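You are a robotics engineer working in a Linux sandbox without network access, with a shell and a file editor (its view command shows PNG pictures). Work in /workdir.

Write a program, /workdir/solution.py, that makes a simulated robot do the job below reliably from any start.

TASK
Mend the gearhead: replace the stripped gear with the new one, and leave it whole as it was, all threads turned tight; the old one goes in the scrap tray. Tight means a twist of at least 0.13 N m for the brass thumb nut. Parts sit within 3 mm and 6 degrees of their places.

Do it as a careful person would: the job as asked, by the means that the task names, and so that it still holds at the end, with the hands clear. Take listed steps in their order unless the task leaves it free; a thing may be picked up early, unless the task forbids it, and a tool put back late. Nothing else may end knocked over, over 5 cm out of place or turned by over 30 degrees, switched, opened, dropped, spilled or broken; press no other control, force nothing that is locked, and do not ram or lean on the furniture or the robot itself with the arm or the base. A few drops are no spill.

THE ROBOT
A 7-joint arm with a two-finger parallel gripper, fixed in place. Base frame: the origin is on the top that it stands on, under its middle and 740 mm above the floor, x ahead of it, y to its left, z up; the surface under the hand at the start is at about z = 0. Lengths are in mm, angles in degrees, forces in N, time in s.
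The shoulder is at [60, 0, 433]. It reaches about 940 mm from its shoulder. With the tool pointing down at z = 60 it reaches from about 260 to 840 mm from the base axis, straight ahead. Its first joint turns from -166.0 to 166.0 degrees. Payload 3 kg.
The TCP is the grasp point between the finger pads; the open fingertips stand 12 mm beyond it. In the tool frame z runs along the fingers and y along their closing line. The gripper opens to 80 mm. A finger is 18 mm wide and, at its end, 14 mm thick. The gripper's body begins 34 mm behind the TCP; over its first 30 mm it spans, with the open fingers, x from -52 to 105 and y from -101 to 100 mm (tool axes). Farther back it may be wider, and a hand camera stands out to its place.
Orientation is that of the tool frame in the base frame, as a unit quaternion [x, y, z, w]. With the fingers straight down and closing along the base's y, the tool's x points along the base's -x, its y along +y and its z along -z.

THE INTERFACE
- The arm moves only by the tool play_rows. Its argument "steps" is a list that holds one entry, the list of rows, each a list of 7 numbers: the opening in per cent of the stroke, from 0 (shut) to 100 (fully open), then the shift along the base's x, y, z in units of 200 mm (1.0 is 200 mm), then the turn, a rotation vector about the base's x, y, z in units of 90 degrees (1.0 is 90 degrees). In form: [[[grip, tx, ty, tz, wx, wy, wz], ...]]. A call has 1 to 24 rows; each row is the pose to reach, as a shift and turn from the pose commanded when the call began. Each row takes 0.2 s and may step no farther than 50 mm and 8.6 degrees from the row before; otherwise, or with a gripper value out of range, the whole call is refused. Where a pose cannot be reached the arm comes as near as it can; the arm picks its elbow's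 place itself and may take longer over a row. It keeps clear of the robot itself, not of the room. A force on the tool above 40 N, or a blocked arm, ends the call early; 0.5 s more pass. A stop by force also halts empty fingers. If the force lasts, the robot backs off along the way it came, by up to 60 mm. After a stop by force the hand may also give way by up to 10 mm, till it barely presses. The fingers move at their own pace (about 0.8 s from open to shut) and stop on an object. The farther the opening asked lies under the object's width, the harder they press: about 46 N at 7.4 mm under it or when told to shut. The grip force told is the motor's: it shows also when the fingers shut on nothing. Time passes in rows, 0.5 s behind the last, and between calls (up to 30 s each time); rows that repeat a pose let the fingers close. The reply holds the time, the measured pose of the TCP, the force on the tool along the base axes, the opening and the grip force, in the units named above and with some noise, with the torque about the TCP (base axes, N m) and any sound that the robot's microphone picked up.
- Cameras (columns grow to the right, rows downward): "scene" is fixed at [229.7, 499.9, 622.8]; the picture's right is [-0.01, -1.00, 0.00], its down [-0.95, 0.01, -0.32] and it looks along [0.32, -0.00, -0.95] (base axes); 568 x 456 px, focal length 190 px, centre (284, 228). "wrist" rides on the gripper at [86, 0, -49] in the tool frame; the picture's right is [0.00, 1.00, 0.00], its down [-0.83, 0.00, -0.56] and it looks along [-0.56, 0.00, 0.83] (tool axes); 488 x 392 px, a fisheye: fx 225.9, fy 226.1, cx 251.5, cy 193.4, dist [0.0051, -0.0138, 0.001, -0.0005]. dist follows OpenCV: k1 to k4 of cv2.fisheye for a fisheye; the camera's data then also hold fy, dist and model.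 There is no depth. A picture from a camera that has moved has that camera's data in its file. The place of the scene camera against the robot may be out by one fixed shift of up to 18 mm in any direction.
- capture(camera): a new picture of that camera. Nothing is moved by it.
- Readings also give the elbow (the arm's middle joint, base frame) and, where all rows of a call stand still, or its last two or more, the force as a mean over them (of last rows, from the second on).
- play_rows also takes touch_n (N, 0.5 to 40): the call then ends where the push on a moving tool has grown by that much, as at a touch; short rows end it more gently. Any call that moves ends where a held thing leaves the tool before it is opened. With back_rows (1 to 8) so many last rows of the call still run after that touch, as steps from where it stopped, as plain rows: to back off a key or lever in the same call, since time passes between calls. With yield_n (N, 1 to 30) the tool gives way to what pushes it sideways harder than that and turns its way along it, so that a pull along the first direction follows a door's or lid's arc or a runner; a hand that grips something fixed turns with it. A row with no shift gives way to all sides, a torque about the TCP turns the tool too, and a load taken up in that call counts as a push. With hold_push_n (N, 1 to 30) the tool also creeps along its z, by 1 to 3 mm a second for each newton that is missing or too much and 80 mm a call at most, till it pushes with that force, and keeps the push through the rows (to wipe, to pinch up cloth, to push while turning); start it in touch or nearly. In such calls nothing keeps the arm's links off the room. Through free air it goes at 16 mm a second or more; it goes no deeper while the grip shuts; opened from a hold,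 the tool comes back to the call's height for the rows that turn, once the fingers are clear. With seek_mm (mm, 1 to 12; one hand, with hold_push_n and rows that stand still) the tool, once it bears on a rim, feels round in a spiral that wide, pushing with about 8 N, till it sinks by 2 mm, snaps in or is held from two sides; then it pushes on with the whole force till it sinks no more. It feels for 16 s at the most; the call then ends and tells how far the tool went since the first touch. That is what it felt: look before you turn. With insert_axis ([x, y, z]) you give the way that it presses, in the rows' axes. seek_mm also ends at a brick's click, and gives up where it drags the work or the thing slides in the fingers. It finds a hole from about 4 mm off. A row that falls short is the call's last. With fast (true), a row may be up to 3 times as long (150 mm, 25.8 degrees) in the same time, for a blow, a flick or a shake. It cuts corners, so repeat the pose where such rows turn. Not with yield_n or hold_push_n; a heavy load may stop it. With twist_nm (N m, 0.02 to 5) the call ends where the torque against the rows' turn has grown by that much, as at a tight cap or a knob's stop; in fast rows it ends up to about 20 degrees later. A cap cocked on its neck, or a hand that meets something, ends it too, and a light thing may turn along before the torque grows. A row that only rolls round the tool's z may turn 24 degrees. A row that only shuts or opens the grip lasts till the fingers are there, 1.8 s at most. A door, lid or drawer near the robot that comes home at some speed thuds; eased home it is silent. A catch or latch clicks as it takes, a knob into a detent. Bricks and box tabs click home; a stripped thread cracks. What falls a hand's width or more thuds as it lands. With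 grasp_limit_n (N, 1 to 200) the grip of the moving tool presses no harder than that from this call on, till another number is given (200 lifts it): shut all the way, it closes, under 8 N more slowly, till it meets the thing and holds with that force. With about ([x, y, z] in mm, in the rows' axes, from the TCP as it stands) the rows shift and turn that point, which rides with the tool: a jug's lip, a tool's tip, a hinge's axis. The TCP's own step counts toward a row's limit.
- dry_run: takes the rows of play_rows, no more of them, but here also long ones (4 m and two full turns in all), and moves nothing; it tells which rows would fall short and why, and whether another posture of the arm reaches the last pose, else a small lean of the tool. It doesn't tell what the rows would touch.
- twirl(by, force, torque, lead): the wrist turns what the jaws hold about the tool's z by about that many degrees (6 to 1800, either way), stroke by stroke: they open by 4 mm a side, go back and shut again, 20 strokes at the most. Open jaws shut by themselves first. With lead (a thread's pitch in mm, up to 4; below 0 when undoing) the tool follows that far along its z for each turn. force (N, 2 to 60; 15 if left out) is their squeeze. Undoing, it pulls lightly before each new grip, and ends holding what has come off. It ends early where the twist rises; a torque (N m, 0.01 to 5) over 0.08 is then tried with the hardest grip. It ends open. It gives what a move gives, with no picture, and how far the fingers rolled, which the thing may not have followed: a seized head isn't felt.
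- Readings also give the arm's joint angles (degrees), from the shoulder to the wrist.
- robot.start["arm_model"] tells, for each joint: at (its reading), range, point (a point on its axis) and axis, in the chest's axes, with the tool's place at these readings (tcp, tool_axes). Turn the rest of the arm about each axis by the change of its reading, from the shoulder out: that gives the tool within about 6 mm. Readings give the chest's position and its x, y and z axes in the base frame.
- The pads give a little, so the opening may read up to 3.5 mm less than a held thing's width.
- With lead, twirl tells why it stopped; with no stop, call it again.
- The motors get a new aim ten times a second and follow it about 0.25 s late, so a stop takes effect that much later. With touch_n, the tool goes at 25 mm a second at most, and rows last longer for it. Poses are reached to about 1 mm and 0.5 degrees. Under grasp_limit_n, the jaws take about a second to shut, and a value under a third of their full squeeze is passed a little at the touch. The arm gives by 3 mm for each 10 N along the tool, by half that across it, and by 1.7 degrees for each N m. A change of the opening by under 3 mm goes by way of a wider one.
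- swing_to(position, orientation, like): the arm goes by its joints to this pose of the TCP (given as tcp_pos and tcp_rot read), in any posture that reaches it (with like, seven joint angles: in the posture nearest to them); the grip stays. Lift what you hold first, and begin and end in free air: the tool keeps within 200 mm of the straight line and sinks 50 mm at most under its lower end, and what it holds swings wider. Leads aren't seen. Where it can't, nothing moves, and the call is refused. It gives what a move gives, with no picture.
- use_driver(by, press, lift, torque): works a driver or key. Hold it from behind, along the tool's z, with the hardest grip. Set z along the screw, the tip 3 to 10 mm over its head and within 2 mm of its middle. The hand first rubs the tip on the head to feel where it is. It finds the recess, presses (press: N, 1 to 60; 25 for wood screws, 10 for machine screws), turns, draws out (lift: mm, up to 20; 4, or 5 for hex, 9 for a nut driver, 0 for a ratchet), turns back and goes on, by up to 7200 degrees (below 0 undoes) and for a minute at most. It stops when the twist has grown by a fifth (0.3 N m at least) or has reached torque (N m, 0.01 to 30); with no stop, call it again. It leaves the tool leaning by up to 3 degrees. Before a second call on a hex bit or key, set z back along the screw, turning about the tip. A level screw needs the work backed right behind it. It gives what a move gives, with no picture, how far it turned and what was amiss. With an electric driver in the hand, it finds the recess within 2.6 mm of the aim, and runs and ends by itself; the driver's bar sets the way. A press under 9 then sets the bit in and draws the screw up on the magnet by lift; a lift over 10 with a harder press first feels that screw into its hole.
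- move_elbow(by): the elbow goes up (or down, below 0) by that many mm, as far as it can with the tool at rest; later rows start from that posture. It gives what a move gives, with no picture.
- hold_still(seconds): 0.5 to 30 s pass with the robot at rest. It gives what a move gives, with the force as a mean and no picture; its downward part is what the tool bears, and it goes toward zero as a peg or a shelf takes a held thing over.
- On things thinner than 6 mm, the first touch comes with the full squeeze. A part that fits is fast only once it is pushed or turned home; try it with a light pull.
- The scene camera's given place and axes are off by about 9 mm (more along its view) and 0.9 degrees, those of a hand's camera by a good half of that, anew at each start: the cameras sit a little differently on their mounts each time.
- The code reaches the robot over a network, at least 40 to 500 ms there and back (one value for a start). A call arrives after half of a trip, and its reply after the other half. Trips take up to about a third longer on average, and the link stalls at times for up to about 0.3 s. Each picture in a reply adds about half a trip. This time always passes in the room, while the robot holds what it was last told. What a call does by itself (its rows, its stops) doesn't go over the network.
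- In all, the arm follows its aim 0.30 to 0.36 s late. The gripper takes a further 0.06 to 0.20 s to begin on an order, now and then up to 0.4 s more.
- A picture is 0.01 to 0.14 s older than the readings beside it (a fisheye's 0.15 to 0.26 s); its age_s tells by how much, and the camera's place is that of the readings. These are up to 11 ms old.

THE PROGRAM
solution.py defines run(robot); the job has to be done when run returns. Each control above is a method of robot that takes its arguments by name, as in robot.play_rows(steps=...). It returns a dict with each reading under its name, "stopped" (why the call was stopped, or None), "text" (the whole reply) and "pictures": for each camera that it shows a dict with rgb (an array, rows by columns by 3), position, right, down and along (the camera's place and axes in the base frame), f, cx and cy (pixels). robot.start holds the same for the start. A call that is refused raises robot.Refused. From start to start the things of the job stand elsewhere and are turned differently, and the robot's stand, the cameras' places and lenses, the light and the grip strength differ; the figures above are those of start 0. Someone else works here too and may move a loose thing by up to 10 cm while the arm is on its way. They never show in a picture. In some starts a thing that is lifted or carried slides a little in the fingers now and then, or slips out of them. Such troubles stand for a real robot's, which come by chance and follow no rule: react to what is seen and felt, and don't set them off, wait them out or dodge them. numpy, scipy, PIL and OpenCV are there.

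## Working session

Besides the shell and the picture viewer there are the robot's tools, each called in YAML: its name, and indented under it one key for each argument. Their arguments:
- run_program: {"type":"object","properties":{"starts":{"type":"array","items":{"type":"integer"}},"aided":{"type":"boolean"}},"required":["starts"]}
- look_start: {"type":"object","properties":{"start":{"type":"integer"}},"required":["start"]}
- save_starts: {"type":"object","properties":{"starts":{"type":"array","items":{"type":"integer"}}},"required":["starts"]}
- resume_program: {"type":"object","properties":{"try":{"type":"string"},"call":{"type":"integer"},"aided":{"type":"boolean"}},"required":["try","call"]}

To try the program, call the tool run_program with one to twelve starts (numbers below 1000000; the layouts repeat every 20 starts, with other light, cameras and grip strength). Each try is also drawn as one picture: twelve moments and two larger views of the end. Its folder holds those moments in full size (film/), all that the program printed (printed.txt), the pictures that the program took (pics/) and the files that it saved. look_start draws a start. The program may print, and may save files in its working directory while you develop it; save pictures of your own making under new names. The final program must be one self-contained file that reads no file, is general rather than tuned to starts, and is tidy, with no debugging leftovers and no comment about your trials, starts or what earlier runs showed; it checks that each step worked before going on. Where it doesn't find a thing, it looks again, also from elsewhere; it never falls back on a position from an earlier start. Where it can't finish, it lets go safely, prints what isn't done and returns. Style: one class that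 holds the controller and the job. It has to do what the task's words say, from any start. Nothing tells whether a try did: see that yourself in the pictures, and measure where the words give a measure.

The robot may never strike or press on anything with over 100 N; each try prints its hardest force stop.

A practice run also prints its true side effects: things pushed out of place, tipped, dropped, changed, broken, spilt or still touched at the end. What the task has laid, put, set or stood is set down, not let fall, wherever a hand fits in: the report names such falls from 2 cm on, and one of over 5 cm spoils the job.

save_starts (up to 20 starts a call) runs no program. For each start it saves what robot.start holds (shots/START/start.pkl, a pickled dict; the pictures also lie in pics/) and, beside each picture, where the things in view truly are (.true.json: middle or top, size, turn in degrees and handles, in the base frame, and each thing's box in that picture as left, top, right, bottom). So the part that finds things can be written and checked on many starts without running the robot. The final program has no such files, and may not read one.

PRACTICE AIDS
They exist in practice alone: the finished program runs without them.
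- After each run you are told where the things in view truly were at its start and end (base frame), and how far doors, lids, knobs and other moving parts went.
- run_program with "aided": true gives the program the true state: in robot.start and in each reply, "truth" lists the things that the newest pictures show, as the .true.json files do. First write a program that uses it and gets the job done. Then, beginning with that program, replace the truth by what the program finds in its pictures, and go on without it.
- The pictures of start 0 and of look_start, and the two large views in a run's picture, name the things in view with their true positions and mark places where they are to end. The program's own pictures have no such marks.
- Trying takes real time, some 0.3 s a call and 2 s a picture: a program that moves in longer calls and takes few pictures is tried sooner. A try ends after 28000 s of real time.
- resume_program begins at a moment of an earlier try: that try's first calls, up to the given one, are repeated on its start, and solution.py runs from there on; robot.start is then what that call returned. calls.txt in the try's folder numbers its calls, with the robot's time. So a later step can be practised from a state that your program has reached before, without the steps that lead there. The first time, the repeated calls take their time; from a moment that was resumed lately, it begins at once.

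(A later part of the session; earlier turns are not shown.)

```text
   pic 4 [('new gear', [267.0, 262.0, 17.0], 131.0, 0), ('scrap tra', [360.0, 680.0, 20.0], -90.0, 0)]
go t 13.5 rt 18 [318.6, 431.5, 224.6] yaw 33.5 lean 0.2 0.1 F [0.24, 0.67, -0.37] T [0.0, -0.02, -0.03] w 80.3 0.0 j3,7 22.9 -146.6  
   pic 5 [('new gear', [267.0, 262.0, 17.0], 131.0, 0), ('scrap tra', [360.0, 680.0, 20.0], -90.0, 0)]
go t 17.6 rt 23 [319.9, 429.8, 225.3] yaw -76.6 lean 0.0 -0.0 F [-0.03, -0.06, -0.23] T [-0.02, 0.02, 0.01] w 80.3 0.0 j3,7 7.0 -42.4  
   pic 6 [('new gear', [267.0, 262.0, 17.0], 131.0, 0), ('scrap tra', [360.0, 680.0, 20.0], -90.0, 0)]
go t 21.7 rt 27 [320.0, 430.4, 225.1] yaw 173.3 lean 0.2 -0.0 F [-0.08, -0.23, 0.24] T [0.01, -0.01, -0.01] w 80.3 0.1 j3,7 -5.7 64.0  
   pic 7 [('new gear', [267.0, 262.0, 17.0], 131.0, 0), ('scrap tra', [360.0, 680.0, 20.0], -90.0, 0)]
go t 23.3 rt 31 [318.7, 430.0, 310.4] yaw 173.3 lean 0.2 -0.0 F [0.8, -0.1, 0.0] T [-0.03, 0.01, 0.0] w 80.3 0.0 j3,7 -5.5 65.6  
go t 25.8 rt 33 [267.1, 262.5, 311.1] yaw -135.5 lean -0.1 -0.1 F [0.17, -0.64, -0.08] T [0.0, 0.01, 0.01] w 80.3 0.0 j3,7 -15.4 15.0  
   pic 9 [('new gear', [267.0, 262.0, 17.0], 131.0, 0)]
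[65.2, -27.5, -15.4, 165.2, -10.7, 42.1, 15.0]

start 5: the program ran to its end; ended at 28 s after 17 calls; force stops 0; side effects: none; picture: runs/010_start5/film.png
truly, at the start (base frame, mm): steel output gear middle [320.0, 357.0, 134.0], turned -90.0 degrees; new gear middle [140.0, 403.0, 17.0], turned -42.0 degrees; gearhead cover middle [320.0, 380.0, 130.0], turned -90.0 degrees; brass thumb nut middle [347.0, 436.0, 153.0], turned -90.0 degrees; brass thumb nut middle [293.0, 324.0, 153.0], turned -90.0 degrees; scrap tray top [360.0, 630.0, 4.0], turned -90.0 degrees; gearhead case middle [320.0, 380.0, 83.0], turned -90.0 degrees; leaflet middle [580.0, 427.0, 133.0], turned -90.0 degrees
truly, at the end (base frame, mm): steel output gear middle [320.0, 357.0, 134.0], turned -90.0 degrees; new gear middle [140.0, 403.0, 17.0], turned -42.0 degrees; gearhead cover middle [320.0, 380.0, 130.0], turned -90.0 degrees; brass thumb nut middle [347.0, 436.0, 153.0], turned -90.0 degrees; brass thumb nut middle [293.0, 324.0, 153.0], turned -90.0 degrees; scrap tray top [360.0, 630.0, 4.0], turned -90.0 degrees; gearhead case middle [320.0, 380.0, 83.0], turned -90.0 degrees; mounting block middle [140.0, 520.0, 10.0], turned -77.0 degrees; scrap tray middle [360.0, 630.0, 20.0], turned -90.0 degrees
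go t 1.0 rt 1 [407.1, 263.6, 418.5] yaw 180.0 lean 0.0 0.0 F [-0.17, -0.17, 0.06] T [-0.01, 0.0, 0.0] w 79.9 0.0 j3,7 -6.9 39.3  
go t 3.0 rt 2 [319.9, 381.7, 341.2] yaw 169.9 lean -0.2 0.0 F [-0.33, 0.5, -0.16] T [-0.02, 0.01, -0.02] w 79.9 0.2 j3,7 5.7 64.9  
   pic 2 [('new gear', [140.0, 403.0, 17.0], -42.0, 0), ('scrap tra', [360.0, 630.0, 20.0], -90.0, 0)]
go t 7.3 rt 7 [320.2, 380.3, 340.3] yaw -80.3 lean -0.3 -0.0 F [0.13, 0.03, -0.09] T [0.02, 0.03, -0.03] w 79.9 0.2 j3,7 0.6 -44.3  
   pic 3 [('new gear', [140.0, 403.0, 17.0], -42.0, 0), ('scrap tra', [360.0, 630.0, 20.0], -90.0, 0)]
go t 11.6 rt 12 [320.7, 379.7, 340.8] yaw 30.0 lean -0.1 0.1 F [-0.13, 0.09, 0.01] T [0.0, 0.0, 0.0] w 79.9 0.1 j3,7 -9.5 -153.2  
   pic 4 [('new gear', [140.0, 403.0, 17.0], -42.0, 0), ('scrap tra', [360.0, 630.0, 20.0], -90.0, 0)]
go t 13.7 rt 16 [320.3, 378.9, 226.6] yaw 29.9 lean -0.1 0.1 F [0.19, 0.14, -0.61] T [-0.01, 0.0, 0.0] w 79.9 0.0 j3,7 -8.2 -156.2  
   pic 5 [('new gear', [140.0, 403.0, 17.0], -42.0, 0), ('scrap tra', [360.0, 630.0, 20.0], -90.0, 0)]
go t 18.0 rt 20 [320.0, 379.8, 224.8] yaw -80.0 lean -0.0 0.2 F [-0.26, 0.02, 0.06] T [0.01, -0.02, -0.01] w 79.9 0.0 j3,7 -19.6 -48.7  
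   pic 6 [('new gear', [140.0, 403.0, 17.0], -42.0, 0), ('scrap tra', [360.0, 630.0, 20.0], -90.0, 0)]
go t 22.3 rt 24 [320.2, 379.8, 225.0] yaw 170.0 lean 0.0 0.0 F [0.28, 0.25, 0.02] T [-0.01, 0.02, -0.01] w 79.9 0.1 j3,7 -31.8 58.3  
   pic 7 [('new gear', [140.0, 403.0, 17.0], -42.0, 0), ('scrap tra', [360.0, 630.0, 20.0], -90.0, 0)]
go t 24.3 rt 30 [319.7, 380.2, 309.4] yaw 170.0 lean 0.0 0.0 F [-0.3, -0.7, 0.6] T [0.02, 0.02, 0.03] w 79.9 0.2 j3,7 -32.9 68.6  
go t 27.7 rt 32 [140.1, 403.2, 310.3] yaw -109.0 lean 0.1 0.1 F [-0.38, 0.69, 0.03] T [0.02, 0.0, -0.04] w 79.9 0.1 j3,7 -27.0 15.0  
   pic 9 [('new gear', [140.0, 403.0, 17.0], -42.0, 0), ('scrap tra', [360.0, 630.0, 20.0], -90.0, 0)]
[104.9, -13.7, -27.0, 152.3, -9.8, 40.2, 15.0]

start 26: the program ran to its end; ended at 24 s after 17 calls; force stops 0; side effects: none; picture: runs/010_start26/film.png
truly, at the start (base frame, mm): steel output gear middle [320.0, 457.0, 134.0], turned -90.0 degrees; new gear middle [399.0, 318.0, 18.0], turned -73.0 degrees; gearhead cover middle [320.0, 480.0, 130.0], turned -90.0 degrees; brass thumb nut middle [347.0, 536.0, 153.0], turned -90.0 degrees; brass thumb nut middle [293.0, 424.0, 153.0], turned -90.0 degrees; scrap tray top [360.0, 730.0, 4.0], turned -90.0 degrees; gearhead case middle [320.0, 480.0, 83.0], turned -90.0 degrees; leaflet middle [576.0, 426.0, 133.0], turned -88.0 degrees; dirty worm wheel middle [220.0, 160.0, 14.0], turned -77.0 degrees
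truly, at the end (base frame, mm): steel output gear middle [320.0, 457.0, 134.0], turned -90.0 degrees; new gear middle [399.0, 318.0, 18.0], turned -73.0 degrees; gearhead cover middle [320.0, 480.0, 130.0], turned -90.0 degrees; brass thumb nut middle [347.0, 536.0, 153.0], turned -90.0 degrees; brass thumb nut middle [293.0, 424.0, 153.0], turned -90.0 degrees; scrap tray top [360.0, 730.0, 4.0], turned -90.0 degrees; leaflet middle [576.0, 426.0, 133.0], turned -88.0 degrees; gearhead case middle [320.0, 480.0, 83.0], turned -90.0 degrees; dirty worm wheel middle [220.0, 160.0, 14.0], turned -77.0 degrees
go t 0.9 rt 1 [363.0, 399.4, 362.6] yaw 180.0 lean 0.0 0.0 F [-0.05, 0.11, -0.1] T [-0.04, 0.0, 0.01] w 79.9 0.0 j3,7 1.9 52.7  
go t 2.4 rt 2 [319.0, 481.0, 338.8] yaw 176.6 lean -0.1 0.0 F [0.0, 1.23, -0.19] T [0.0, 0.01, 0.0] w 79.9 0.0 j3,7 6.9 65.8  
   pic 2 [('new gear', [399.0, 318.0, 18.0], -73.0, 42), ('scrap tra', [360.0, 730.0, 20.0], -90.0, 0)]
go t 6.4 rt 6 [319.8, 480.4, 339.7] yaw -74.0 lean -0.1 -0.2 F [0.06, 0.15, -0.17] T [0.0, 0.03, 0.03] w 79.9 0.1 j3,7 14.2 -42.9  
   pic 3 [('new gear', [399.0, 318.0, 18.0], -73.0, 42), ('scrap tra', [360.0, 730.0, 20.0], -90.0, 0)]
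go t 10.4 rt 11 [320.0, 480.1, 340.0] yaw 36.4 lean 0.0 -0.1 F [-0.15, 0.34, -0.07] T [0.03, 0.03, -0.01] w 79.9 0.1 j3,7 21.7 -152.3  
   pic 4 [('new gear', [399.0, 318.0, 18.0], -73.0, 42), ('scrap tra', [360.0, 730.0, 20.0], -90.0, 0)]
go t 12.1 rt 14 [320.3, 481.8, 225.3] yaw 36.2 lean 0.0 -0.1 F [0.11, 0.47, -0.41] T [0.02, -0.02, 0.02] w 79.9 0.0 j3,7 15.9 -148.0  
   pic 5 [('new gear', [399.0, 318.0, 18.0], -73.0, 42), ('scrap tra', [360.0, 730.0, 20.0], -90.0, 0)]
go t 16.1 rt 18 [320.3, 479.7, 225.8] yaw -73.5 lean -0.1 -0.2 F [0.16, 0.1, 0.08] T [0.04, 0.02, 0.01] w 79.9 0.1 j3,7 -0.7 -45.4  
   pic 6 [('new gear', [399.0, 318.0, 18.0], -73.0, 42), ('scrap tra', [360.0, 730.0, 20.0], -90.0, 0)]
go t 20.1 rt 23 [320.4, 480.2, 225.6] yaw 176.3 lean -0.1 0.1 F [0.06, 0.08, 0.16] T [-0.04, -0.03, -0.01] w 79.9 0.1 j3,7 -17.9 57.8  
   pic 7 [('new gear', [399.0, 318.0, 18.0], -73.0, 42), ('scrap tra', [360.0, 730.0, 20.0], -90.0, 0)]
go t 21.6 rt 27 [321.5, 479.1, 310.6] yaw 176.3 lean 0.0 0.1 F [-1.1, 0.1, -0.3] T [0.0, -0.02, -0.01] w 79.9 0.0 j3,7 -19.5 61.9  
go t 23.9 rt 29 [399.3, 317.4, 309.3] yaw -141.5 lean -0.0 0.1 F [0.14, -0.64, 0.22] T [-0.03, -0.02, 0.01] w 79.9 0.1 j3,7 -25.5 6.3  
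   pic 9 [('new gear', [399.0, 318.0, 18.0], -73.0, 42)]
[68.4, -3.8, -25.5, 142.7, -2.4, 40.7, 6.3]

start 7: the program ran to its end; ended at 28 s after 17 calls; force stops 0; side effects: none; picture: runs/010_start7/film.png
truly, at the start (base frame, mm): steel output gear middle [220.0, 457.0, 134.0], turned -90.0 degrees; new gear middle [332.0, 577.0, 17.0], turned -176.0 degrees; gearhead cover middle [220.0, 480.0, 130.0], turned -90.0 degrees; brass thumb nut middle [247.0, 536.0, 153.0], turned -90.0 degrees; brass thumb nut middle [193.0, 424.0, 153.0], turned -90.0 degrees; scrap tray top [260.0, 730.0, 4.0], turned -90.0 degrees; gearhead case middle [220.0, 480.0, 83.0], turned -90.0 degrees; mounting block middle [40.0, 620.0, 10.0], turned -77.0 degrees; scrap tray middle [260.0, 730.0, 20.0], turned -90.0 degrees
truly, at the end (base frame, mm): steel output gear middle [220.0, 457.0, 134.0], turned -90.0 degrees; new gear middle [332.0, 577.0, 17.0], turned -176.0 degrees; gearhead cover middle [220.0, 480.0, 130.0], turned -90.0 degrees; brass thumb nut middle [247.0, 536.0, 153.0], turned -90.0 degrees; brass thumb nut middle [193.0, 424.0, 153.0], turned -90.0 degrees; scrap tray top [260.0, 730.0, 4.0], turned -90.0 degrees; gearhead case middle [220.0, 480.0, 83.0], turned -90.0 degrees; leaflet middle [483.0, 473.0, 133.0], turned -89.0 degrees; scrap tray middle [260.0, 730.0, 20.0], turned -90.0 degrees; mounting block middle [40.0, 620.0, 10.0], turned -77.0 degrees
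go t 1.0 rt 1 [73.7, 535.9, 360.4] yaw 180.0 lean 0.0 0.0 F [-0.39, -0.24, 0.06] T [0.01, 0.01, 0.0] w 80.0 0.1 j3,7 0.0 88.5  
go t 3.1 rt 2 [223.2, 480.2, 340.8] yaw -174.7 lean 0.1 0.1 F [0.64, -0.34, 0.11] T [-0.03, -0.03, 0.0] w 80.0 0.2 j3,7 -6.6 66.0  
   pic 2 [('new gear', [332.0, 577.0, 17.0], -176.0, 0), ('scrap tra', [260.0, 730.0, 20.0], -90.0, 0)]
go t 7.5 rt 7 [220.1, 480.4, 339.5] yaw -64.9 lean -0.1 -0.2 F [0.15, 0.05, -0.29] T [-0.01, 0.02, 0.0] w 80.0 0.1 j3,7 -3.2 -43.7  
   pic 3 [('new gear', [332.0, 577.0, 17.0], -176.0, 0), ('scrap tra', [260.0, 730.0, 20.0], -90.0, 0)]
go t 11.9 rt 13 [220.2, 480.0, 339.8] yaw 45.3 lean -0.1 -0.0 F [0.08, -0.13, 0.32] T [0.01, -0.01, -0.04] w 80.0 0.0 j3,7 -0.1 -153.9  
   pic 4 [('new gear', [332.0, 577.0, 17.0], -176.0, 0), ('scrap tra', [260.0, 730.0, 20.0], -90.0, 0)]
go t 14.0 rt 16 [219.9, 482.1, 224.8] yaw 45.3 lean -0.1 -0.0 F [0.14, 0.34, -0.37] T [-0.04, 0.0, 0.01] w 80.0 0.0 j3,7 1.3 -153.4  
   pic 5 [('new gear', [332.0, 577.0, 17.0], -176.0, 0), ('scrap tra', [260.0, 730.0, 20.0], -90.0, 0)]
go t 18.4 rt 21 [220.1, 479.7, 224.8] yaw -64.5 lean -0.3 0.0 F [-0.19, 0.12, -0.08] T [0.04, -0.02, 0.02] w 80.0 0.0 j3,7 -12.6 -48.4  
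   pic 6 [('new gear', [332.0, 577.0, 17.0], -176.0, 0), ('scrap tra', [260.0, 730.0, 20.0], -90.0, 0)]
go t 22.7 rt 25 [219.9, 480.3, 225.4] yaw -174.8 lean -0.1 0.1 F [0.12, 0.05, 0.04] T [0.0, 0.01, -0.01] w 80.0 0.0 j3,7 -30.6 55.4  
   pic 7 [('new gear', [332.0, 577.0, 17.0], -176.0, 0), ('scrap tra', [260.0, 730.0, 20.0], -90.0, 0)]
go t 24.7 rt 30 [219.9, 479.4, 310.0] yaw -174.8 lean -0.1 0.1 F [-0.1, 0.2, -1.1] T [0.01, 0.02, -0.02] w 80.0 0.1 j3,7 -33.8 64.3  
go t 27.4 rt 31 [332.2, 577.1, 311.3] yaw -119.9 lean -0.0 0.3 F [0.17, 0.58, -0.12] T [0.0, 0.0, 0.0] w 80.0 0.1 j3,7 -27.0 -4.4  
   pic 9 [('new gear', [332.0, 577.0, 17.0], -176.0, 0), ('scrap tra', [260.0, 730.0, 20.0], -90.0, 0)]
[89.2, 25.1, -27.0, 105.6, 14.2, 52.4, -4.4]

start 8: the program ran to its end; ended at 27 s after 17 calls; force stops 0; side effects: none; picture: runs/010_start8/film.png
truly, at the start (base frame, mm): steel output gear middle [478.0, 26.0, 134.0], turned -135.0 degrees; new gear middle [395.0, 160.0, 17.0], turned 84.0 degrees; gearhead cover middle [495.0, 43.0, 130.0], turned -135.0 degrees; brass thumb nut middle [554.0, 63.0, 153.0], turned -135.0 degrees; brass thumb nut middle [436.0, 22.0, 153.0], turned -135.0 degrees; scrap tray top [700.0, 191.0, 4.0], turned -135.0 degrees; leaflet middle [642.0, -120.0, 133.0], turned -135.0 degrees; gearhead case middle [495.0, 43.0, 83.0], turned -135.0 degrees
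truly, at the end (base frame, mm): steel output gear middle [478.0, 26.0, 134.0], turned -135.0 degrees; new gear middle [395.0, 160.0, 17.0], turned 84.0 degrees; gearhead cover middle [495.0, 43.0, 130.0], turned -135.0 degrees; brass thumb nut middle [554.0, 63.0, 153.0], turned -135.0 degrees; brass thumb nut middle [436.0, 22.0, 153.0], turned -135.0 degrees; scrap tray top [700.0, 191.0, 4.0], turned -135.0 degrees; gearhead case middle [495.0, 43.0, 83.0], turned -135.0 degrees; mounting block middle [467.0, 269.0, 10.0], turned -122.0 degrees; scrap tray middle [700.0, 191.0, 20.0], turned -135.0 degrees; leaflet middle [642.0, -120.0, 133.0], turned -135.0 degrees; dirty worm wheel middle [198.0, -113.0, 14.0], turned -122.0 degrees
go t 0.9 rt 1 [416.2, -151.3, 419.7] yaw 180.0 lean 0.0 0.0 F [0.23, 0.28, -0.06] T [0.0, -0.02, -0.02] w 80.1 0.1 j3,7 -1.2 -22.5  
go t 3.5 rt 2 [494.6, 42.1, 340.1] yaw 125.1 lean 0.1 0.1 F [0.63, 0.4, 0.09] T [0.0, -0.01, 0.01] w 80.1 0.2 j3,7 25.5 54.6  
   pic 2 [('new gear', [395.0, 160.0, 17.0], 84.0, 0), ('scrap tra', [700.0, 191.0, 20.0], -135.0, 0)]
go t 7.6 rt 7 [495.1, 42.6, 339.7] yaw -125.1 lean -0.3 0.1 F [-0.08, -0.01, -0.19] T [0.02, 0.02, -0.01] w 80.1 0.1 j3,7 12.3 -52.0  
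   pic 3 [('new gear', [395.0, 160.0, 17.0], 84.0, 0), ('scrap tra', [700.0, 191.0, 20.0], -135.0, 0)]
go t 11.8 rt 13 [495.4, 42.1, 339.9] yaw -15.1 lean -0.1 0.0 F [-0.34, 0.44, 0.06] T [0.02, -0.04, 0.01] w 80.1 0.3 j3,7 0.1 -159.4  
   pic 4 [('new gear', [395.0, 160.0, 17.0], 84.0, 0), ('scrap tra', [700.0, 191.0, 20.0], -135.0, 0)]
go t 13.7 rt 17 [495.0, 43.7, 227.2] yaw -15.1 lean -0.1 0.0 F [0.47, -0.09, -0.27] T [0.01, 0.01, 0.01] w 80.1 0.0 j3,7 0.1 -159.2  
   pic 5 [('new gear', [395.0, 160.0, 17.0], 84.0, 0), ('scrap tra', [700.0, 191.0, 20.0], -135.0, 0)]
go t 17.9 rt 21 [494.4, 42.7, 225.6] yaw -124.9 lean -0.0 0.3 F [-0.18, 0.01, 0.21] T [0.0, 0.04, 0.0] w 80.1 0.0 j3,7 -5.6 -50.6  
   pic 6 [('new gear', [395.0, 160.0, 17.0], 84.0, 0), ('scrap tra', [700.0, 191.0, 20.0], -135.0, 0)]
go t 22.0 rt 25 [495.4, 42.8, 225.3] yaw 125.0 lean 0.2 0.2 F [-0.19, -0.01, -0.41] T [-0.02, 0.01, -0.02] w 80.1 0.1 j3,7 -11.5 58.8  
   pic 7 [('new gear', [395.0, 160.0, 17.0], 84.0, 0), ('scrap tra', [700.0, 191.0, 20.0], -135.0, 0)]
go t 23.8 rt 30 [494.9, 43.6, 311.6] yaw 125.1 lean 0.2 0.0 F [0.5, 0.4, -0.2] T [-0.03, 0.0, 0.0] w 80.1 0.1 j3,7 -11.3 62.4  
go t 27.0 rt 31 [393.4, 160.3, 309.7] yaw -157.9 lean 0.1 0.2 F [-0.24, 0.07, 0.05] T [0.03, 0.0, -0.02] w 80.1 0.0 j3,7 -8.1 6.3  
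   pic 9 [('new gear', [395.0, 160.0, 17.0], 84.0, 0), ('scrap tra', [700.0, 191.0, 20.0], -135.0, 0)]
[33.1, -19.7, -8.1, 159.7, -4.0, 39.7, 6.3]

start 9: the program ran to its end; ended at 27 s after 17 calls; force stops 0; side effects: none; picture: runs/010_start9/film.png
truly, at the start (base frame, mm): steel output gear middle [270.0, 457.0, 134.0], turned -90.0 degrees; new gear middle [379.0, 404.0, 17.0], turned -127.0 degrees; gearhead cover middle [270.0, 480.0, 130.0], turned -90.0 degrees; brass thumb nut middle [297.0, 536.0, 153.0], turned -90.0 degrees; brass thumb nut middle [243.0, 424.0, 153.0], turned -90.0 degrees; scrap tray top [310.0, 730.0, 4.0], turned -90.0 degrees; gearhead case middle [270.0, 480.0, 83.0], turned -90.0 degrees; leaflet middle [534.0, 492.0, 133.0], turned -90.0 degrees; dirty worm wheel middle [170.0, 160.0, 14.0], turned -77.0 degrees
truly, at the end (base frame, mm): steel output gear middle [270.0, 457.0, 134.0], turned -90.0 degrees; new gear middle [379.0, 404.0, 17.0], turned -127.0 degrees; gearhead cover middle [270.0, 480.0, 130.0], turned -90.0 degrees; brass thumb nut middle [297.0, 536.0, 153.0], turned -90.0 degrees; brass thumb nut middle [243.0, 424.0, 153.0], turned -90.0 degrees; scrap tray top [310.0, 730.0, 4.0], turned -90.0 degrees; gearhead case middle [270.0, 480.0, 83.0], turned -90.0 degrees; leaflet middle [534.0, 492.0, 133.0], turned -90.0 degrees; dirty worm wheel middle [170.0, 160.0, 14.0], turned -77.0 degrees; scrap tray middle [310.0, 730.0, 20.0], turned -90.0 degrees
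go t 1.0 rt 1 [335.6, 314.3, 399.1] yaw 180.0 lean 0.0 0.0 F [0.27, 0.0, 0.12] T [0.03, -0.01, 0.01] w 80.1 0.0 j3,7 1.2 48.4  
go t 3.0 rt 2 [270.0, 481.0, 340.2] yaw -179.7 lean 0.0 0.0 F [0.01, 1.0, -0.51] T [-0.02, 0.04, 0.0] w 80.1 0.1 j3,7 13.0 66.6  
   pic 2 [('new gear', [379.0, 404.0, 17.0], -127.0, 0), ('scrap tra', [310.0, 730.0, 20.0], -90.0, 0)]
go t 7.2 rt 7 [270.1, 480.2, 339.9] yaw -69.4 lean 0.1 0.2 F [0.0, 0.09, 0.29] T [0.01, 0.01, -0.02] w 80.1 0.1 j3,7 17.3 -43.5  
   pic 3 [('new gear', [379.0, 404.0, 17.0], -127.0, 0), ('scrap tra', [310.0, 730.0, 20.0], -90.0, 0)]
go t 11.5 rt 14 [269.9, 480.5, 339.6] yaw 40.7 lean -0.1 0.1 F [0.38, 0.15, 0.03] T [0.02, -0.02, -0.02] w 80.1 0.1 j3,7 21.4 -153.5  
   pic 4 [('new gear', [379.0, 404.0, 17.0], -127.0, 0), ('scrap tra', [310.0, 730.0, 20.0], -90.0, 0)]
go t 13.6 rt 18 [269.8, 480.1, 224.3] yaw 40.6 lean -0.1 0.1 F [0.05, 0.42, -0.36] T [0.03, -0.01, 0.0] w 80.1 0.1 j3,7 15.4 -148.9  
   pic 5 [('new gear', [379.0, 404.0, 17.0], -127.0, 0), ('scrap tra', [310.0, 730.0, 20.0], -90.0, 0)]
go t 17.8 rt 23 [270.1, 480.5, 225.0] yaw -69.4 lean -0.2 0.1 F [0.42, 0.01, 0.07] T [0.02, 0.01, 0.04] w 80.1 0.1 j3,7 -0.7 -44.9  
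   pic 6 [('new gear', [379.0, 404.0, 17.0], -127.0, 0), ('scrap tra', [310.0, 730.0, 20.0], -90.0, 0)]
go t 22.1 rt 27 [270.0, 479.8, 224.9] yaw -179.4 lean -0.0 0.2 F [0.01, 0.14, -0.47] T [-0.01, 0.0, 0.0] w 80.1 0.0 j3,7 -16.7 59.4  
   pic 7 [('new gear', [379.0, 404.0, 17.0], -127.0, 0), ('scrap tra', [310.0, 730.0, 20.0], -90.0, 0)]
go t 24.0 rt 32 [270.3, 480.0, 310.6] yaw -179.4 lean -0.0 0.2 F [-0.3, 0.5, 0.2] T [0.02, 0.0, 0.02] w 80.1 0.1 j3,7 -17.8 63.8  
go t 26.4 rt 34 [379.1, 404.8, 310.2] yaw -133.1 lean 0.0 -0.1 F [0.28, -0.44, -0.1] T [0.02, 0.01, 0.02] w 80.1 0.1 j3,7 -20.6 3.4  
   pic 9 [('new gear', [379.0, 404.0, 17.0], -127.0, 0), ('scrap tra', [310.0, 730.0, 20.0], -90.0, 0)]
[72.4, 4.5, -20.6, 132.8, 2.1, 42.9, 3.4]

start 10: the program ran to its end; ended at 28 s after 17 calls; force stops 0; side effects: none; picture: runs/010_start10/film.png
truly, at the start (base frame, mm): steel output gear middle [270.0, 407.0, 134.0], turned -90.0 degrees; new gear middle [263.0, 153.0, 17.0], turned -99.0 degrees; gearhead cover middle [270.0, 430.0, 130.0], turned -90.0 degrees; brass thumb nut middle [297.0, 486.0, 153.0], turned -90.0 degrees; brass thumb nut middle [243.0, 374.0, 153.0], turned -90.0 degrees; scrap tray top [310.0, 680.0, 4.0], turned -90.0 degrees; gearhead case middle [270.0, 430.0, 83.0], turned -90.0 degrees; mounting block middle [90.0, 570.0, 10.0], turned -77.0 degrees; scrap tray middle [310.0, 680.0, 20.0], turned -90.0 degrees
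truly, at the end (base frame, mm): steel output gear middle [270.0, 407.0, 134.0], turned -90.0 degrees; new gear middle [263.0, 153.0, 17.0], turned -99.0 degrees; gearhead cover middle [270.0, 430.0, 130.0], turned -90.0 degrees; brass thumb nut middle [297.0, 486.0, 153.0], turned -90.0 degrees; brass thumb nut middle [243.0, 374.0, 153.0], turned -90.0 degrees; scrap tray top [310.0, 680.0, 4.0], turned -90.0 degrees; dirty worm wheel middle [170.0, 110.0, 14.0], turned -77.0 degrees; gearhead case middle [270.0, 430.0, 83.0], turned -90.0 degrees; leaflet middle [525.0, 367.0, 133.0], turned -91.0 degrees
go t 0.9 rt 1 [131.6, 523.7, 371.1] yaw 180.0 lean 0.0 0.0 F [-0.12, 0.05, -0.38] T [0.03, -0.02, 0.03] w 80.2 0.1 j3,7 0.1 82.2  
go t 2.9 rt 2 [268.6, 429.7, 340.0] yaw 177.8 lean -0.1 -0.1 F [0.44, -0.66, -0.12] T [-0.01, -0.03, 0.03] w 80.2 0.0 j3,7 -7.5 66.9  
   pic 2 [('new gear', [263.0, 153.0, 17.0], -99.0, 0), ('scrap tra', [310.0, 680.0, 20.0], -90.0, 0)]
go t 7.3 rt 6 [269.9, 429.6, 339.8] yaw -72.0 lean -0.0 -0.3 F [0.13, -0.35, -0.01] T [-0.02, -0.01, 0.01] w 80.2 0.0 j3,7 -8.5 -43.2  
   pic 3 [('new gear', [263.0, 153.0, 17.0], -99.0, 0), ('scrap tra', [310.0, 680.0, 20.0], -90.0, 0)]
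go t 11.6 rt 11 [270.0, 429.5, 340.2] yaw 38.1 lean -0.1 -0.0 F [0.38, 0.05, -0.1] T [0.04, 0.02, 0.01] w 80.2 0.0 j3,7 -18.2 -152.6  
   pic 4 [('new gear', [263.0, 153.0, 17.0], -99.0, 0), ('scrap tra', [310.0, 680.0, 20.0], -90.0, 0)]
go t 13.7 rt 15 [269.9, 430.6, 224.7] yaw 38.1 lean -0.1 -0.0 F [-0.09, 0.37, -0.58] T [0.03, 0.0, 0.01] w 80.2 0.0 j3,7 -15.5 -158.1  
   pic 5 [('new gear', [263.0, 153.0, 17.0], -99.0, 0), ('scrap tra', [310.0, 680.0, 20.0], -90.0, 0)]
go t 18.1 rt 20 [270.1, 429.9, 225.0] yaw -72.2 lean -0.1 -0.1 F [0.02, 0.34, 0.06] T [-0.04, -0.01, 0.04] w 80.2 0.0 j3,7 -31.1 -52.6  
   pic 6 [('new gear', [263.0, 153.0, 17.0], -99.0, 0), ('scrap tra', [310.0, 680.0, 20.0], -90.0, 0)]
go t 22.4 rt 24 [270.5, 430.2, 224.6] yaw 178.1 lean 0.0 0.2 F [0.18, 0.18, -0.09] T [-0.01, 0.01, 0.01] w 80.2 0.1 j3,7 -47.8 49.7  
   pic 7 [('new gear', [263.0, 153.0, 17.0], -99.0, 0), ('scrap tra', [310.0, 680.0, 20.0], -90.0, 0)]
go t 24.6 rt 29 [270.0, 430.1, 310.2] yaw 178.1 lean 0.1 0.2 F [1.9, -0.6, 0.1] T [-0.01, -0.01, 0.0] w 80.2 0.1 j3,7 -56.4 68.3  
go t 27.3 rt 31 [263.1, 152.7, 309.4] yaw -149.9 lean -0.1 0.2 F [0.41, -1.32, -0.24] T [-0.01, 0.02, -0.02] w 80.2 0.1 j3,7 -59.7 48.4  
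   pic 9 [('new gear', [263.0, 153.0, 17.0], -99.0, 0)]
[84.2, -73.1, -59.7, 173.7, -58.1, 76.2, 48.4]

start 11: the program ran to its end; ended at 26 s after 17 calls; force stops 0; side effects: none; picture: runs/010_start11/film.png
truly, at the start (base frame, mm): steel output gear middle [514.0, 132.0, 134.0], turned -135.0 degrees; new gear middle [430.0, 279.0, 17.0], turned 101.0 degrees; gearhead cover middle [530.0, 149.0, 130.0], turned -135.0 degrees; brass thumb nut middle [589.0, 169.0, 153.0], turned -135.0 degrees; brass thumb nut middle [472.0, 128.0, 153.0], turned -135.0 degrees; scrap tray top [735.0, 297.0, 4.0], turned -135.0 degrees; leaflet middle [646.0, -36.0, 133.0], turned -137.0 degrees; gearhead case middle [530.0, 149.0, 83.0], turned -135.0 degrees; dirty worm wheel middle [233.0, -7.0, 14.0], turned -122.0 degrees
truly, at the end (base frame, mm): steel output gear middle [514.0, 132.0, 134.0], turned -135.0 degrees; new gear middle [430.0, 279.0, 17.0], turned 101.0 degrees; gearhead cover middle [530.0, 149.0, 130.0], turned -135.0 degrees; brass thumb nut middle [589.0, 169.0, 153.0], turned -135.0 degrees; brass thumb nut middle [472.0, 128.0, 153.0], turned -135.0 degrees; scrap tray top [735.0, 297.0, 4.0], turned -135.0 degrees; gearhead case middle [530.0, 149.0, 83.0], turned -135.0 degrees; mounting block middle [502.0, 375.0, 10.0], turned -122.0 degrees; scrap tray middle [735.0, 297.0, 20.0], turned -135.0 degrees; leaflet middle [646.0, -36.0, 133.0], turned -137.0 degrees
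go t 0.9 rt 1 [516.3, -23.1, 344.7] yaw 180.0 lean 0.0 0.0 F [-0.34, 0.23, 0.1] T [-0.02, 0.03, 0.01] w 80.6 0.0 j3,7 -3.5 -2.4  
go t 3.2 rt 2 [531.9, 150.4, 341.1] yaw 136.0 lean 0.1 -0.1 F [0.14, 0.18, 0.23] T [0.03, 0.0, 0.0] w 80.6 0.0 j3,7 10.3 61.6  
   pic 2 [('new gear', [430.0, 279.0, 17.0], 101.0, 0), ('scrap tra', [735.0, 297.0, 20.0], -135.0, 0)]
go t 7.3 rt 7 [529.7, 148.6, 339.8] yaw -114.4 lean -0.2 0.1 F [0.12, -0.19, 0.11] T [-0.01, 0.03, 0.01] w 80.6 0.0 j3,7 7.9 -48.6  
   pic 3 [('new gear', [430.0, 279.0, 17.0], 101.0, 0), ('scrap tra', [735.0, 297.0, 20.0], -135.0, 0)]
go t 11.4 rt 14 [529.6, 149.3, 339.4] yaw -4.5 lean -0.0 -0.2 F [-0.22, -0.06, -0.03] T [0.02, -0.01, -0.02] w 80.6 0.0 j3,7 5.9 -157.9  
   pic 4 [('new gear', [430.0, 279.0, 17.0], 101.0, 0), ('scrap tra', [735.0, 297.0, 20.0], -135.0, 0)]
go t 13.3 rt 18 [529.6, 148.8, 225.7] yaw -4.5 lean -0.0 -0.2 F [0.26, 0.21, -0.34] T [0.02, -0.02, 0.0] w 80.6 0.0 j3,7 5.7 -155.9  
   pic 5 [('new gear', [430.0, 279.0, 17.0], 101.0, 0), ('scrap tra', [735.0, 297.0, 20.0], -135.0, 0)]
go t 17.3 rt 23 [531.0, 148.7, 225.3] yaw -114.4 lean -0.1 0.1 F [0.05, 0.43, -0.12] T [0.02, -0.02, -0.04] w 80.6 0.0 j3,7 -6.1 -50.1  
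   pic 6 [('new gear', [430.0, 279.0, 17.0], 101.0, 0), ('scrap tra', [735.0, 297.0, 20.0], -135.0, 0)]
go t 21.4 rt 27 [529.6, 148.8, 224.6] yaw 135.7 lean 0.2 -0.1 F [-0.24, 0.01, 0.08] T [-0.03, 0.04, 0.0] w 80.6 0.2 j3,7 -22.3 55.2  
   pic 7 [('new gear', [430.0, 279.0, 17.0], 101.0, 0), ('scrap tra', [735.0, 297.0, 20.0], -135.0, 0)]
go t 23.1 rt 31 [529.7, 149.0, 308.1] yaw 135.8 lean 0.3 -0.1 F [0.3, -0.4, -0.3] T [0.0, -0.01, 0.01] w 80.6 0.0 j3,7 -24.2 61.6  
go t 26.2 rt 34 [429.2, 277.3, 310.3] yaw -146.9 lean 0.3 0.1 F [-0.03, 0.28, 0.21] T [0.01, -0.03, -0.02] w 80.6 0.1 j3,7 -13.8 5.2  
   pic 9 [('new gear', [430.0, 279.0, 17.0], 101.0, 0), ('scrap tra', [735.0, 297.0, 20.0], -135.0, 0)]
[50.7, -4.2, -13.8, 143.4, -1.8, 40.5, 5.2]

start 12: the program ran to its end; ended at 25 s after 17 calls; force stops 0; side effects: none; picture: runs/010_start12/film.png
truly, at the start (base frame, mm): steel output gear middle [270.0, 457.0, 134.0], turned -90.0 degrees; new gear middle [396.0, 356.0, 17.0], turned -122.0 degrees; gearhead cover middle [270.0, 480.0, 130.0], turned -90.0 degrees; brass thumb nut middle [297.0, 536.0, 153.0], turned -90.0 degrees; brass thumb nut middle [243.0, 424.0, 153.0], turned -90.0 degrees; scrap tray top [310.0, 730.0, 4.0], turned -90.0 degrees; gearhead case middle [270.0, 480.0, 83.0], turned -90.0 degrees; mounting block middle [90.0, 620.0, 10.0], turned -77.0 degrees
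truly, at the end (base frame, mm): steel output gear middle [270.0, 457.0, 134.0], turned -90.0 degrees; new gear middle [396.0, 356.0, 17.0], turned -122.0 degrees; gearhead cover middle [270.0, 480.0, 130.0], turned -90.0 degrees; brass thumb nut middle [297.0, 536.0, 153.0], turned -90.0 degrees; brass thumb nut middle [243.0, 424.0, 153.0], turned -90.0 degrees; scrap tray top [310.0, 730.0, 4.0], turned -90.0 degrees; leaflet middle [539.0, 480.0, 133.0], turned -90.0 degrees; gearhead case middle [270.0, 480.0, 83.0], turned -90.0 degrees; dirty worm wheel middle [170.0, 160.0, 14.0], turned -77.0 degrees
go t 0.9 rt 1 [19.5, 489.9, 396.1] yaw 180.0 lean 0.0 0.0 F [-0.25, 0.06, 0.02] T [-0.03, 0.0, 0.01] w 80.2 0.1 j3,7 43.7 88.4  
go t 3.3 rt 2 [270.3, 479.1, 340.8] yaw -179.3 lean -0.2 -0.1 F [0.4, 0.14, 0.19] T [-0.02, 0.01, 0.04] w 80.2 0.0 j3,7 30.1 66.9  
   pic 2 [('new gear', [396.0, 356.0, 17.0], -122.0, 0), ('scrap tra', [310.0, 730.0, 20.0], -90.0, 0)]
go t 7.3 rt 7 [270.2, 479.4, 339.9] yaw -69.6 lean -0.1 -0.2 F [-0.18, 0.26, 0.16] T [-0.02, 0.0, -0.03] w 80.2 0.0 j3,7 33.5 -42.5  
   pic 3 [('new gear', [396.0, 356.0, 17.0], -122.0, 0), ('scrap tra', [310.0, 730.0, 20.0], -90.0, 0)]
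go t 11.3 rt 12 [269.7, 479.8, 340.2] yaw 40.5 lean 0.0 0.0 F [0.0, -0.18, -0.1] T [0.02, 0.02, 0.01] w 80.2 0.0 j3,7 37.3 -152.2  
   pic 4 [('new gear', [396.0, 356.0, 17.0], -122.0, 0), ('scrap tra', [310.0, 730.0, 20.0], -90.0, 0)]
go t 13.1 rt 15 [269.7, 478.9, 225.4] yaw 40.5 lean 0.0 0.0 F [0.19, -0.08, -0.52] T [0.01, 0.0, 0.01] w 80.2 0.1 j3,7 32.4 -141.4  
   pic 5 [('new gear', [396.0, 356.0, 17.0], -122.0, 0), ('scrap tra', [310.0, 730.0, 20.0], -90.0, 0)]
go t 17.1 rt 19 [269.5, 479.8, 225.0] yaw -69.3 lean -0.1 0.2 F [-0.01, 0.02, -0.16] T [-0.03, 0.02, 0.0] w 80.2 0.0 j3,7 14.4 -39.4  
   pic 6 [('new gear', [396.0, 356.0, 17.0], -122.0, 0), ('scrap tra', [310.0, 730.0, 20.0], -90.0, 0)]
go t 21.1 rt 23 [269.9, 479.6, 225.1] yaw -179.4 lean 0.1 0.2 F [0.36, -0.18, -0.13] T [0.0, 0.0, 0.01] w 80.2 0.1 j3,7 -0.3 65.7  
   pic 7 [('new gear', [396.0, 356.0, 17.0], -122.0, 0), ('scrap tra', [310.0, 730.0, 20.0], -90.0, 0)]
go t 22.8 rt 28 [270.5, 477.7, 309.3] yaw -179.4 lean 0.1 0.2 F [0.8, -0.2, 0.7] T [-0.01, 0.02, 0.0] w 80.2 0.1 j3,7 0.2 65.7  
go t 25.1 rt 30 [395.7, 355.9, 309.7] yaw -138.1 lean -0.0 0.1 F [0.27, -0.43, -0.17] T [0.0, 0.0, 0.01] w 80.2 0.0 j3,7 -7.1 4.5  
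   pic 9 [('new gear', [396.0, 356.0, 17.0], -122.0, 0)]
[53.8, 0.3, -7.1, 138.1, 0.2, 41.6, 4.5]
```

```bash
cd /workdir; for r in $(ls -d runs/*|tail -12); do echo $r $(stat -c %y $r/log.pkl | cut -c12-19) $(grep '^go' $r/printed.txt | tail -1 | cut -c1-22); grep pic $r/printed.txt | cut -c10- | sed "s/'//g"| uniq | cut -c1-120|sort -u | head -3; done
```

```text
runs/010_start1 00:08:54 go t 27.7 rt 31 [377.6
[(new gear, [378.0, 393.0, 17.0], 160.0, 0), (scrap tra, [310.0, 680.0, 20.0], -90.0, 0)]
runs/010_start10 00:09:39 go t 27.3 rt 31 [263.1
[(new gear, [263.0, 153.0, 17.0], -99.0, 0), (scrap tra, [310.0, 680.0, 20.0], -90.0, 0)]
[(new gear, [263.0, 153.0, 17.0], -99.0, 0)]
runs/010_start11 00:09:18 go t 26.2 rt 34 [429.2
[(new gear, [430.0, 279.0, 17.0], 101.0, 0), (scrap tra, [735.0, 297.0, 20.0], -135.0, 0)]
runs/010_start12 00:08:51 go t 25.1 rt 30 [395.7
[(new gear, [396.0, 356.0, 17.0], -122.0, 0), (scrap tra, [310.0, 730.0, 20.0], -90.0, 0)]
[(new gear, [396.0, 356.0, 17.0], -122.0, 0)]
runs/010_start2 00:09:19 go t 30.4 rt 35 [320.6
[(new gear, [320.0, -124.0, 17.0], 149.0, 0), (scrap tra, [630.0, -310.0, 20.0], 180.0, 0)]
[(new gear, [320.0, -124.0, 17.0], 149.0, 0)]
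runs/010_start26 00:08:50 go t 23.9 rt 29 [399.3
[(new gear, [399.0, 318.0, 18.0], -73.0, 42), (scrap tra, [360.0, 730.0, 20.0], -90.0, 0)]
[(new gear, [399.0, 318.0, 18.0], -73.0, 42)]
runs/010_start3 00:09:40 go t 25.1 rt 31 [688.3
[(new gear, [689.0, 122.0, 17.0], 161.0, 0), (scrap tra, [220.0, 260.0, 20.0], 0.0, 0)]
[(new gear, [689.0, 122.0, 17.0], 161.0, 0)]
runs/010_start4 00:09:17 go t 25.8 rt 33 [267.1
[(new gear, [267.0, 262.0, 17.0], 131.0, 0), (scrap tra, [360.0, 680.0, 20.0], -90.0, 0)]
[(new gear, [267.0, 262.0, 17.0], 131.0, 0)]
runs/010_start5 00:08:54 go t 27.7 rt 32 [140.1
[(new gear, [140.0, 403.0, 17.0], -42.0, 0), (scrap tra, [360.0, 630.0, 20.0], -90.0, 0)]
runs/010_start7 00:09:40 go t 27.4 rt 31 [332.2
[(new gear, [332.0, 577.0, 17.0], -176.0, 0), (scrap tra, [260.0, 730.0, 20.0], -90.0, 0)]
runs/010_start8 00:09:40 go t 27.0 rt 31 [393.4
[(new gear, [395.0, 160.0, 17.0], 84.0, 0), (scrap tra, [700.0, 191.0, 20.0], -135.0, 0)]
runs/010_start9 00:09:18 go t 26.4 rt 34 [379.1
[(new gear, [379.0, 404.0, 17.0], -127.0, 0), (scrap tra, [310.0, 730.0, 20.0], -90.0, 0)]
```

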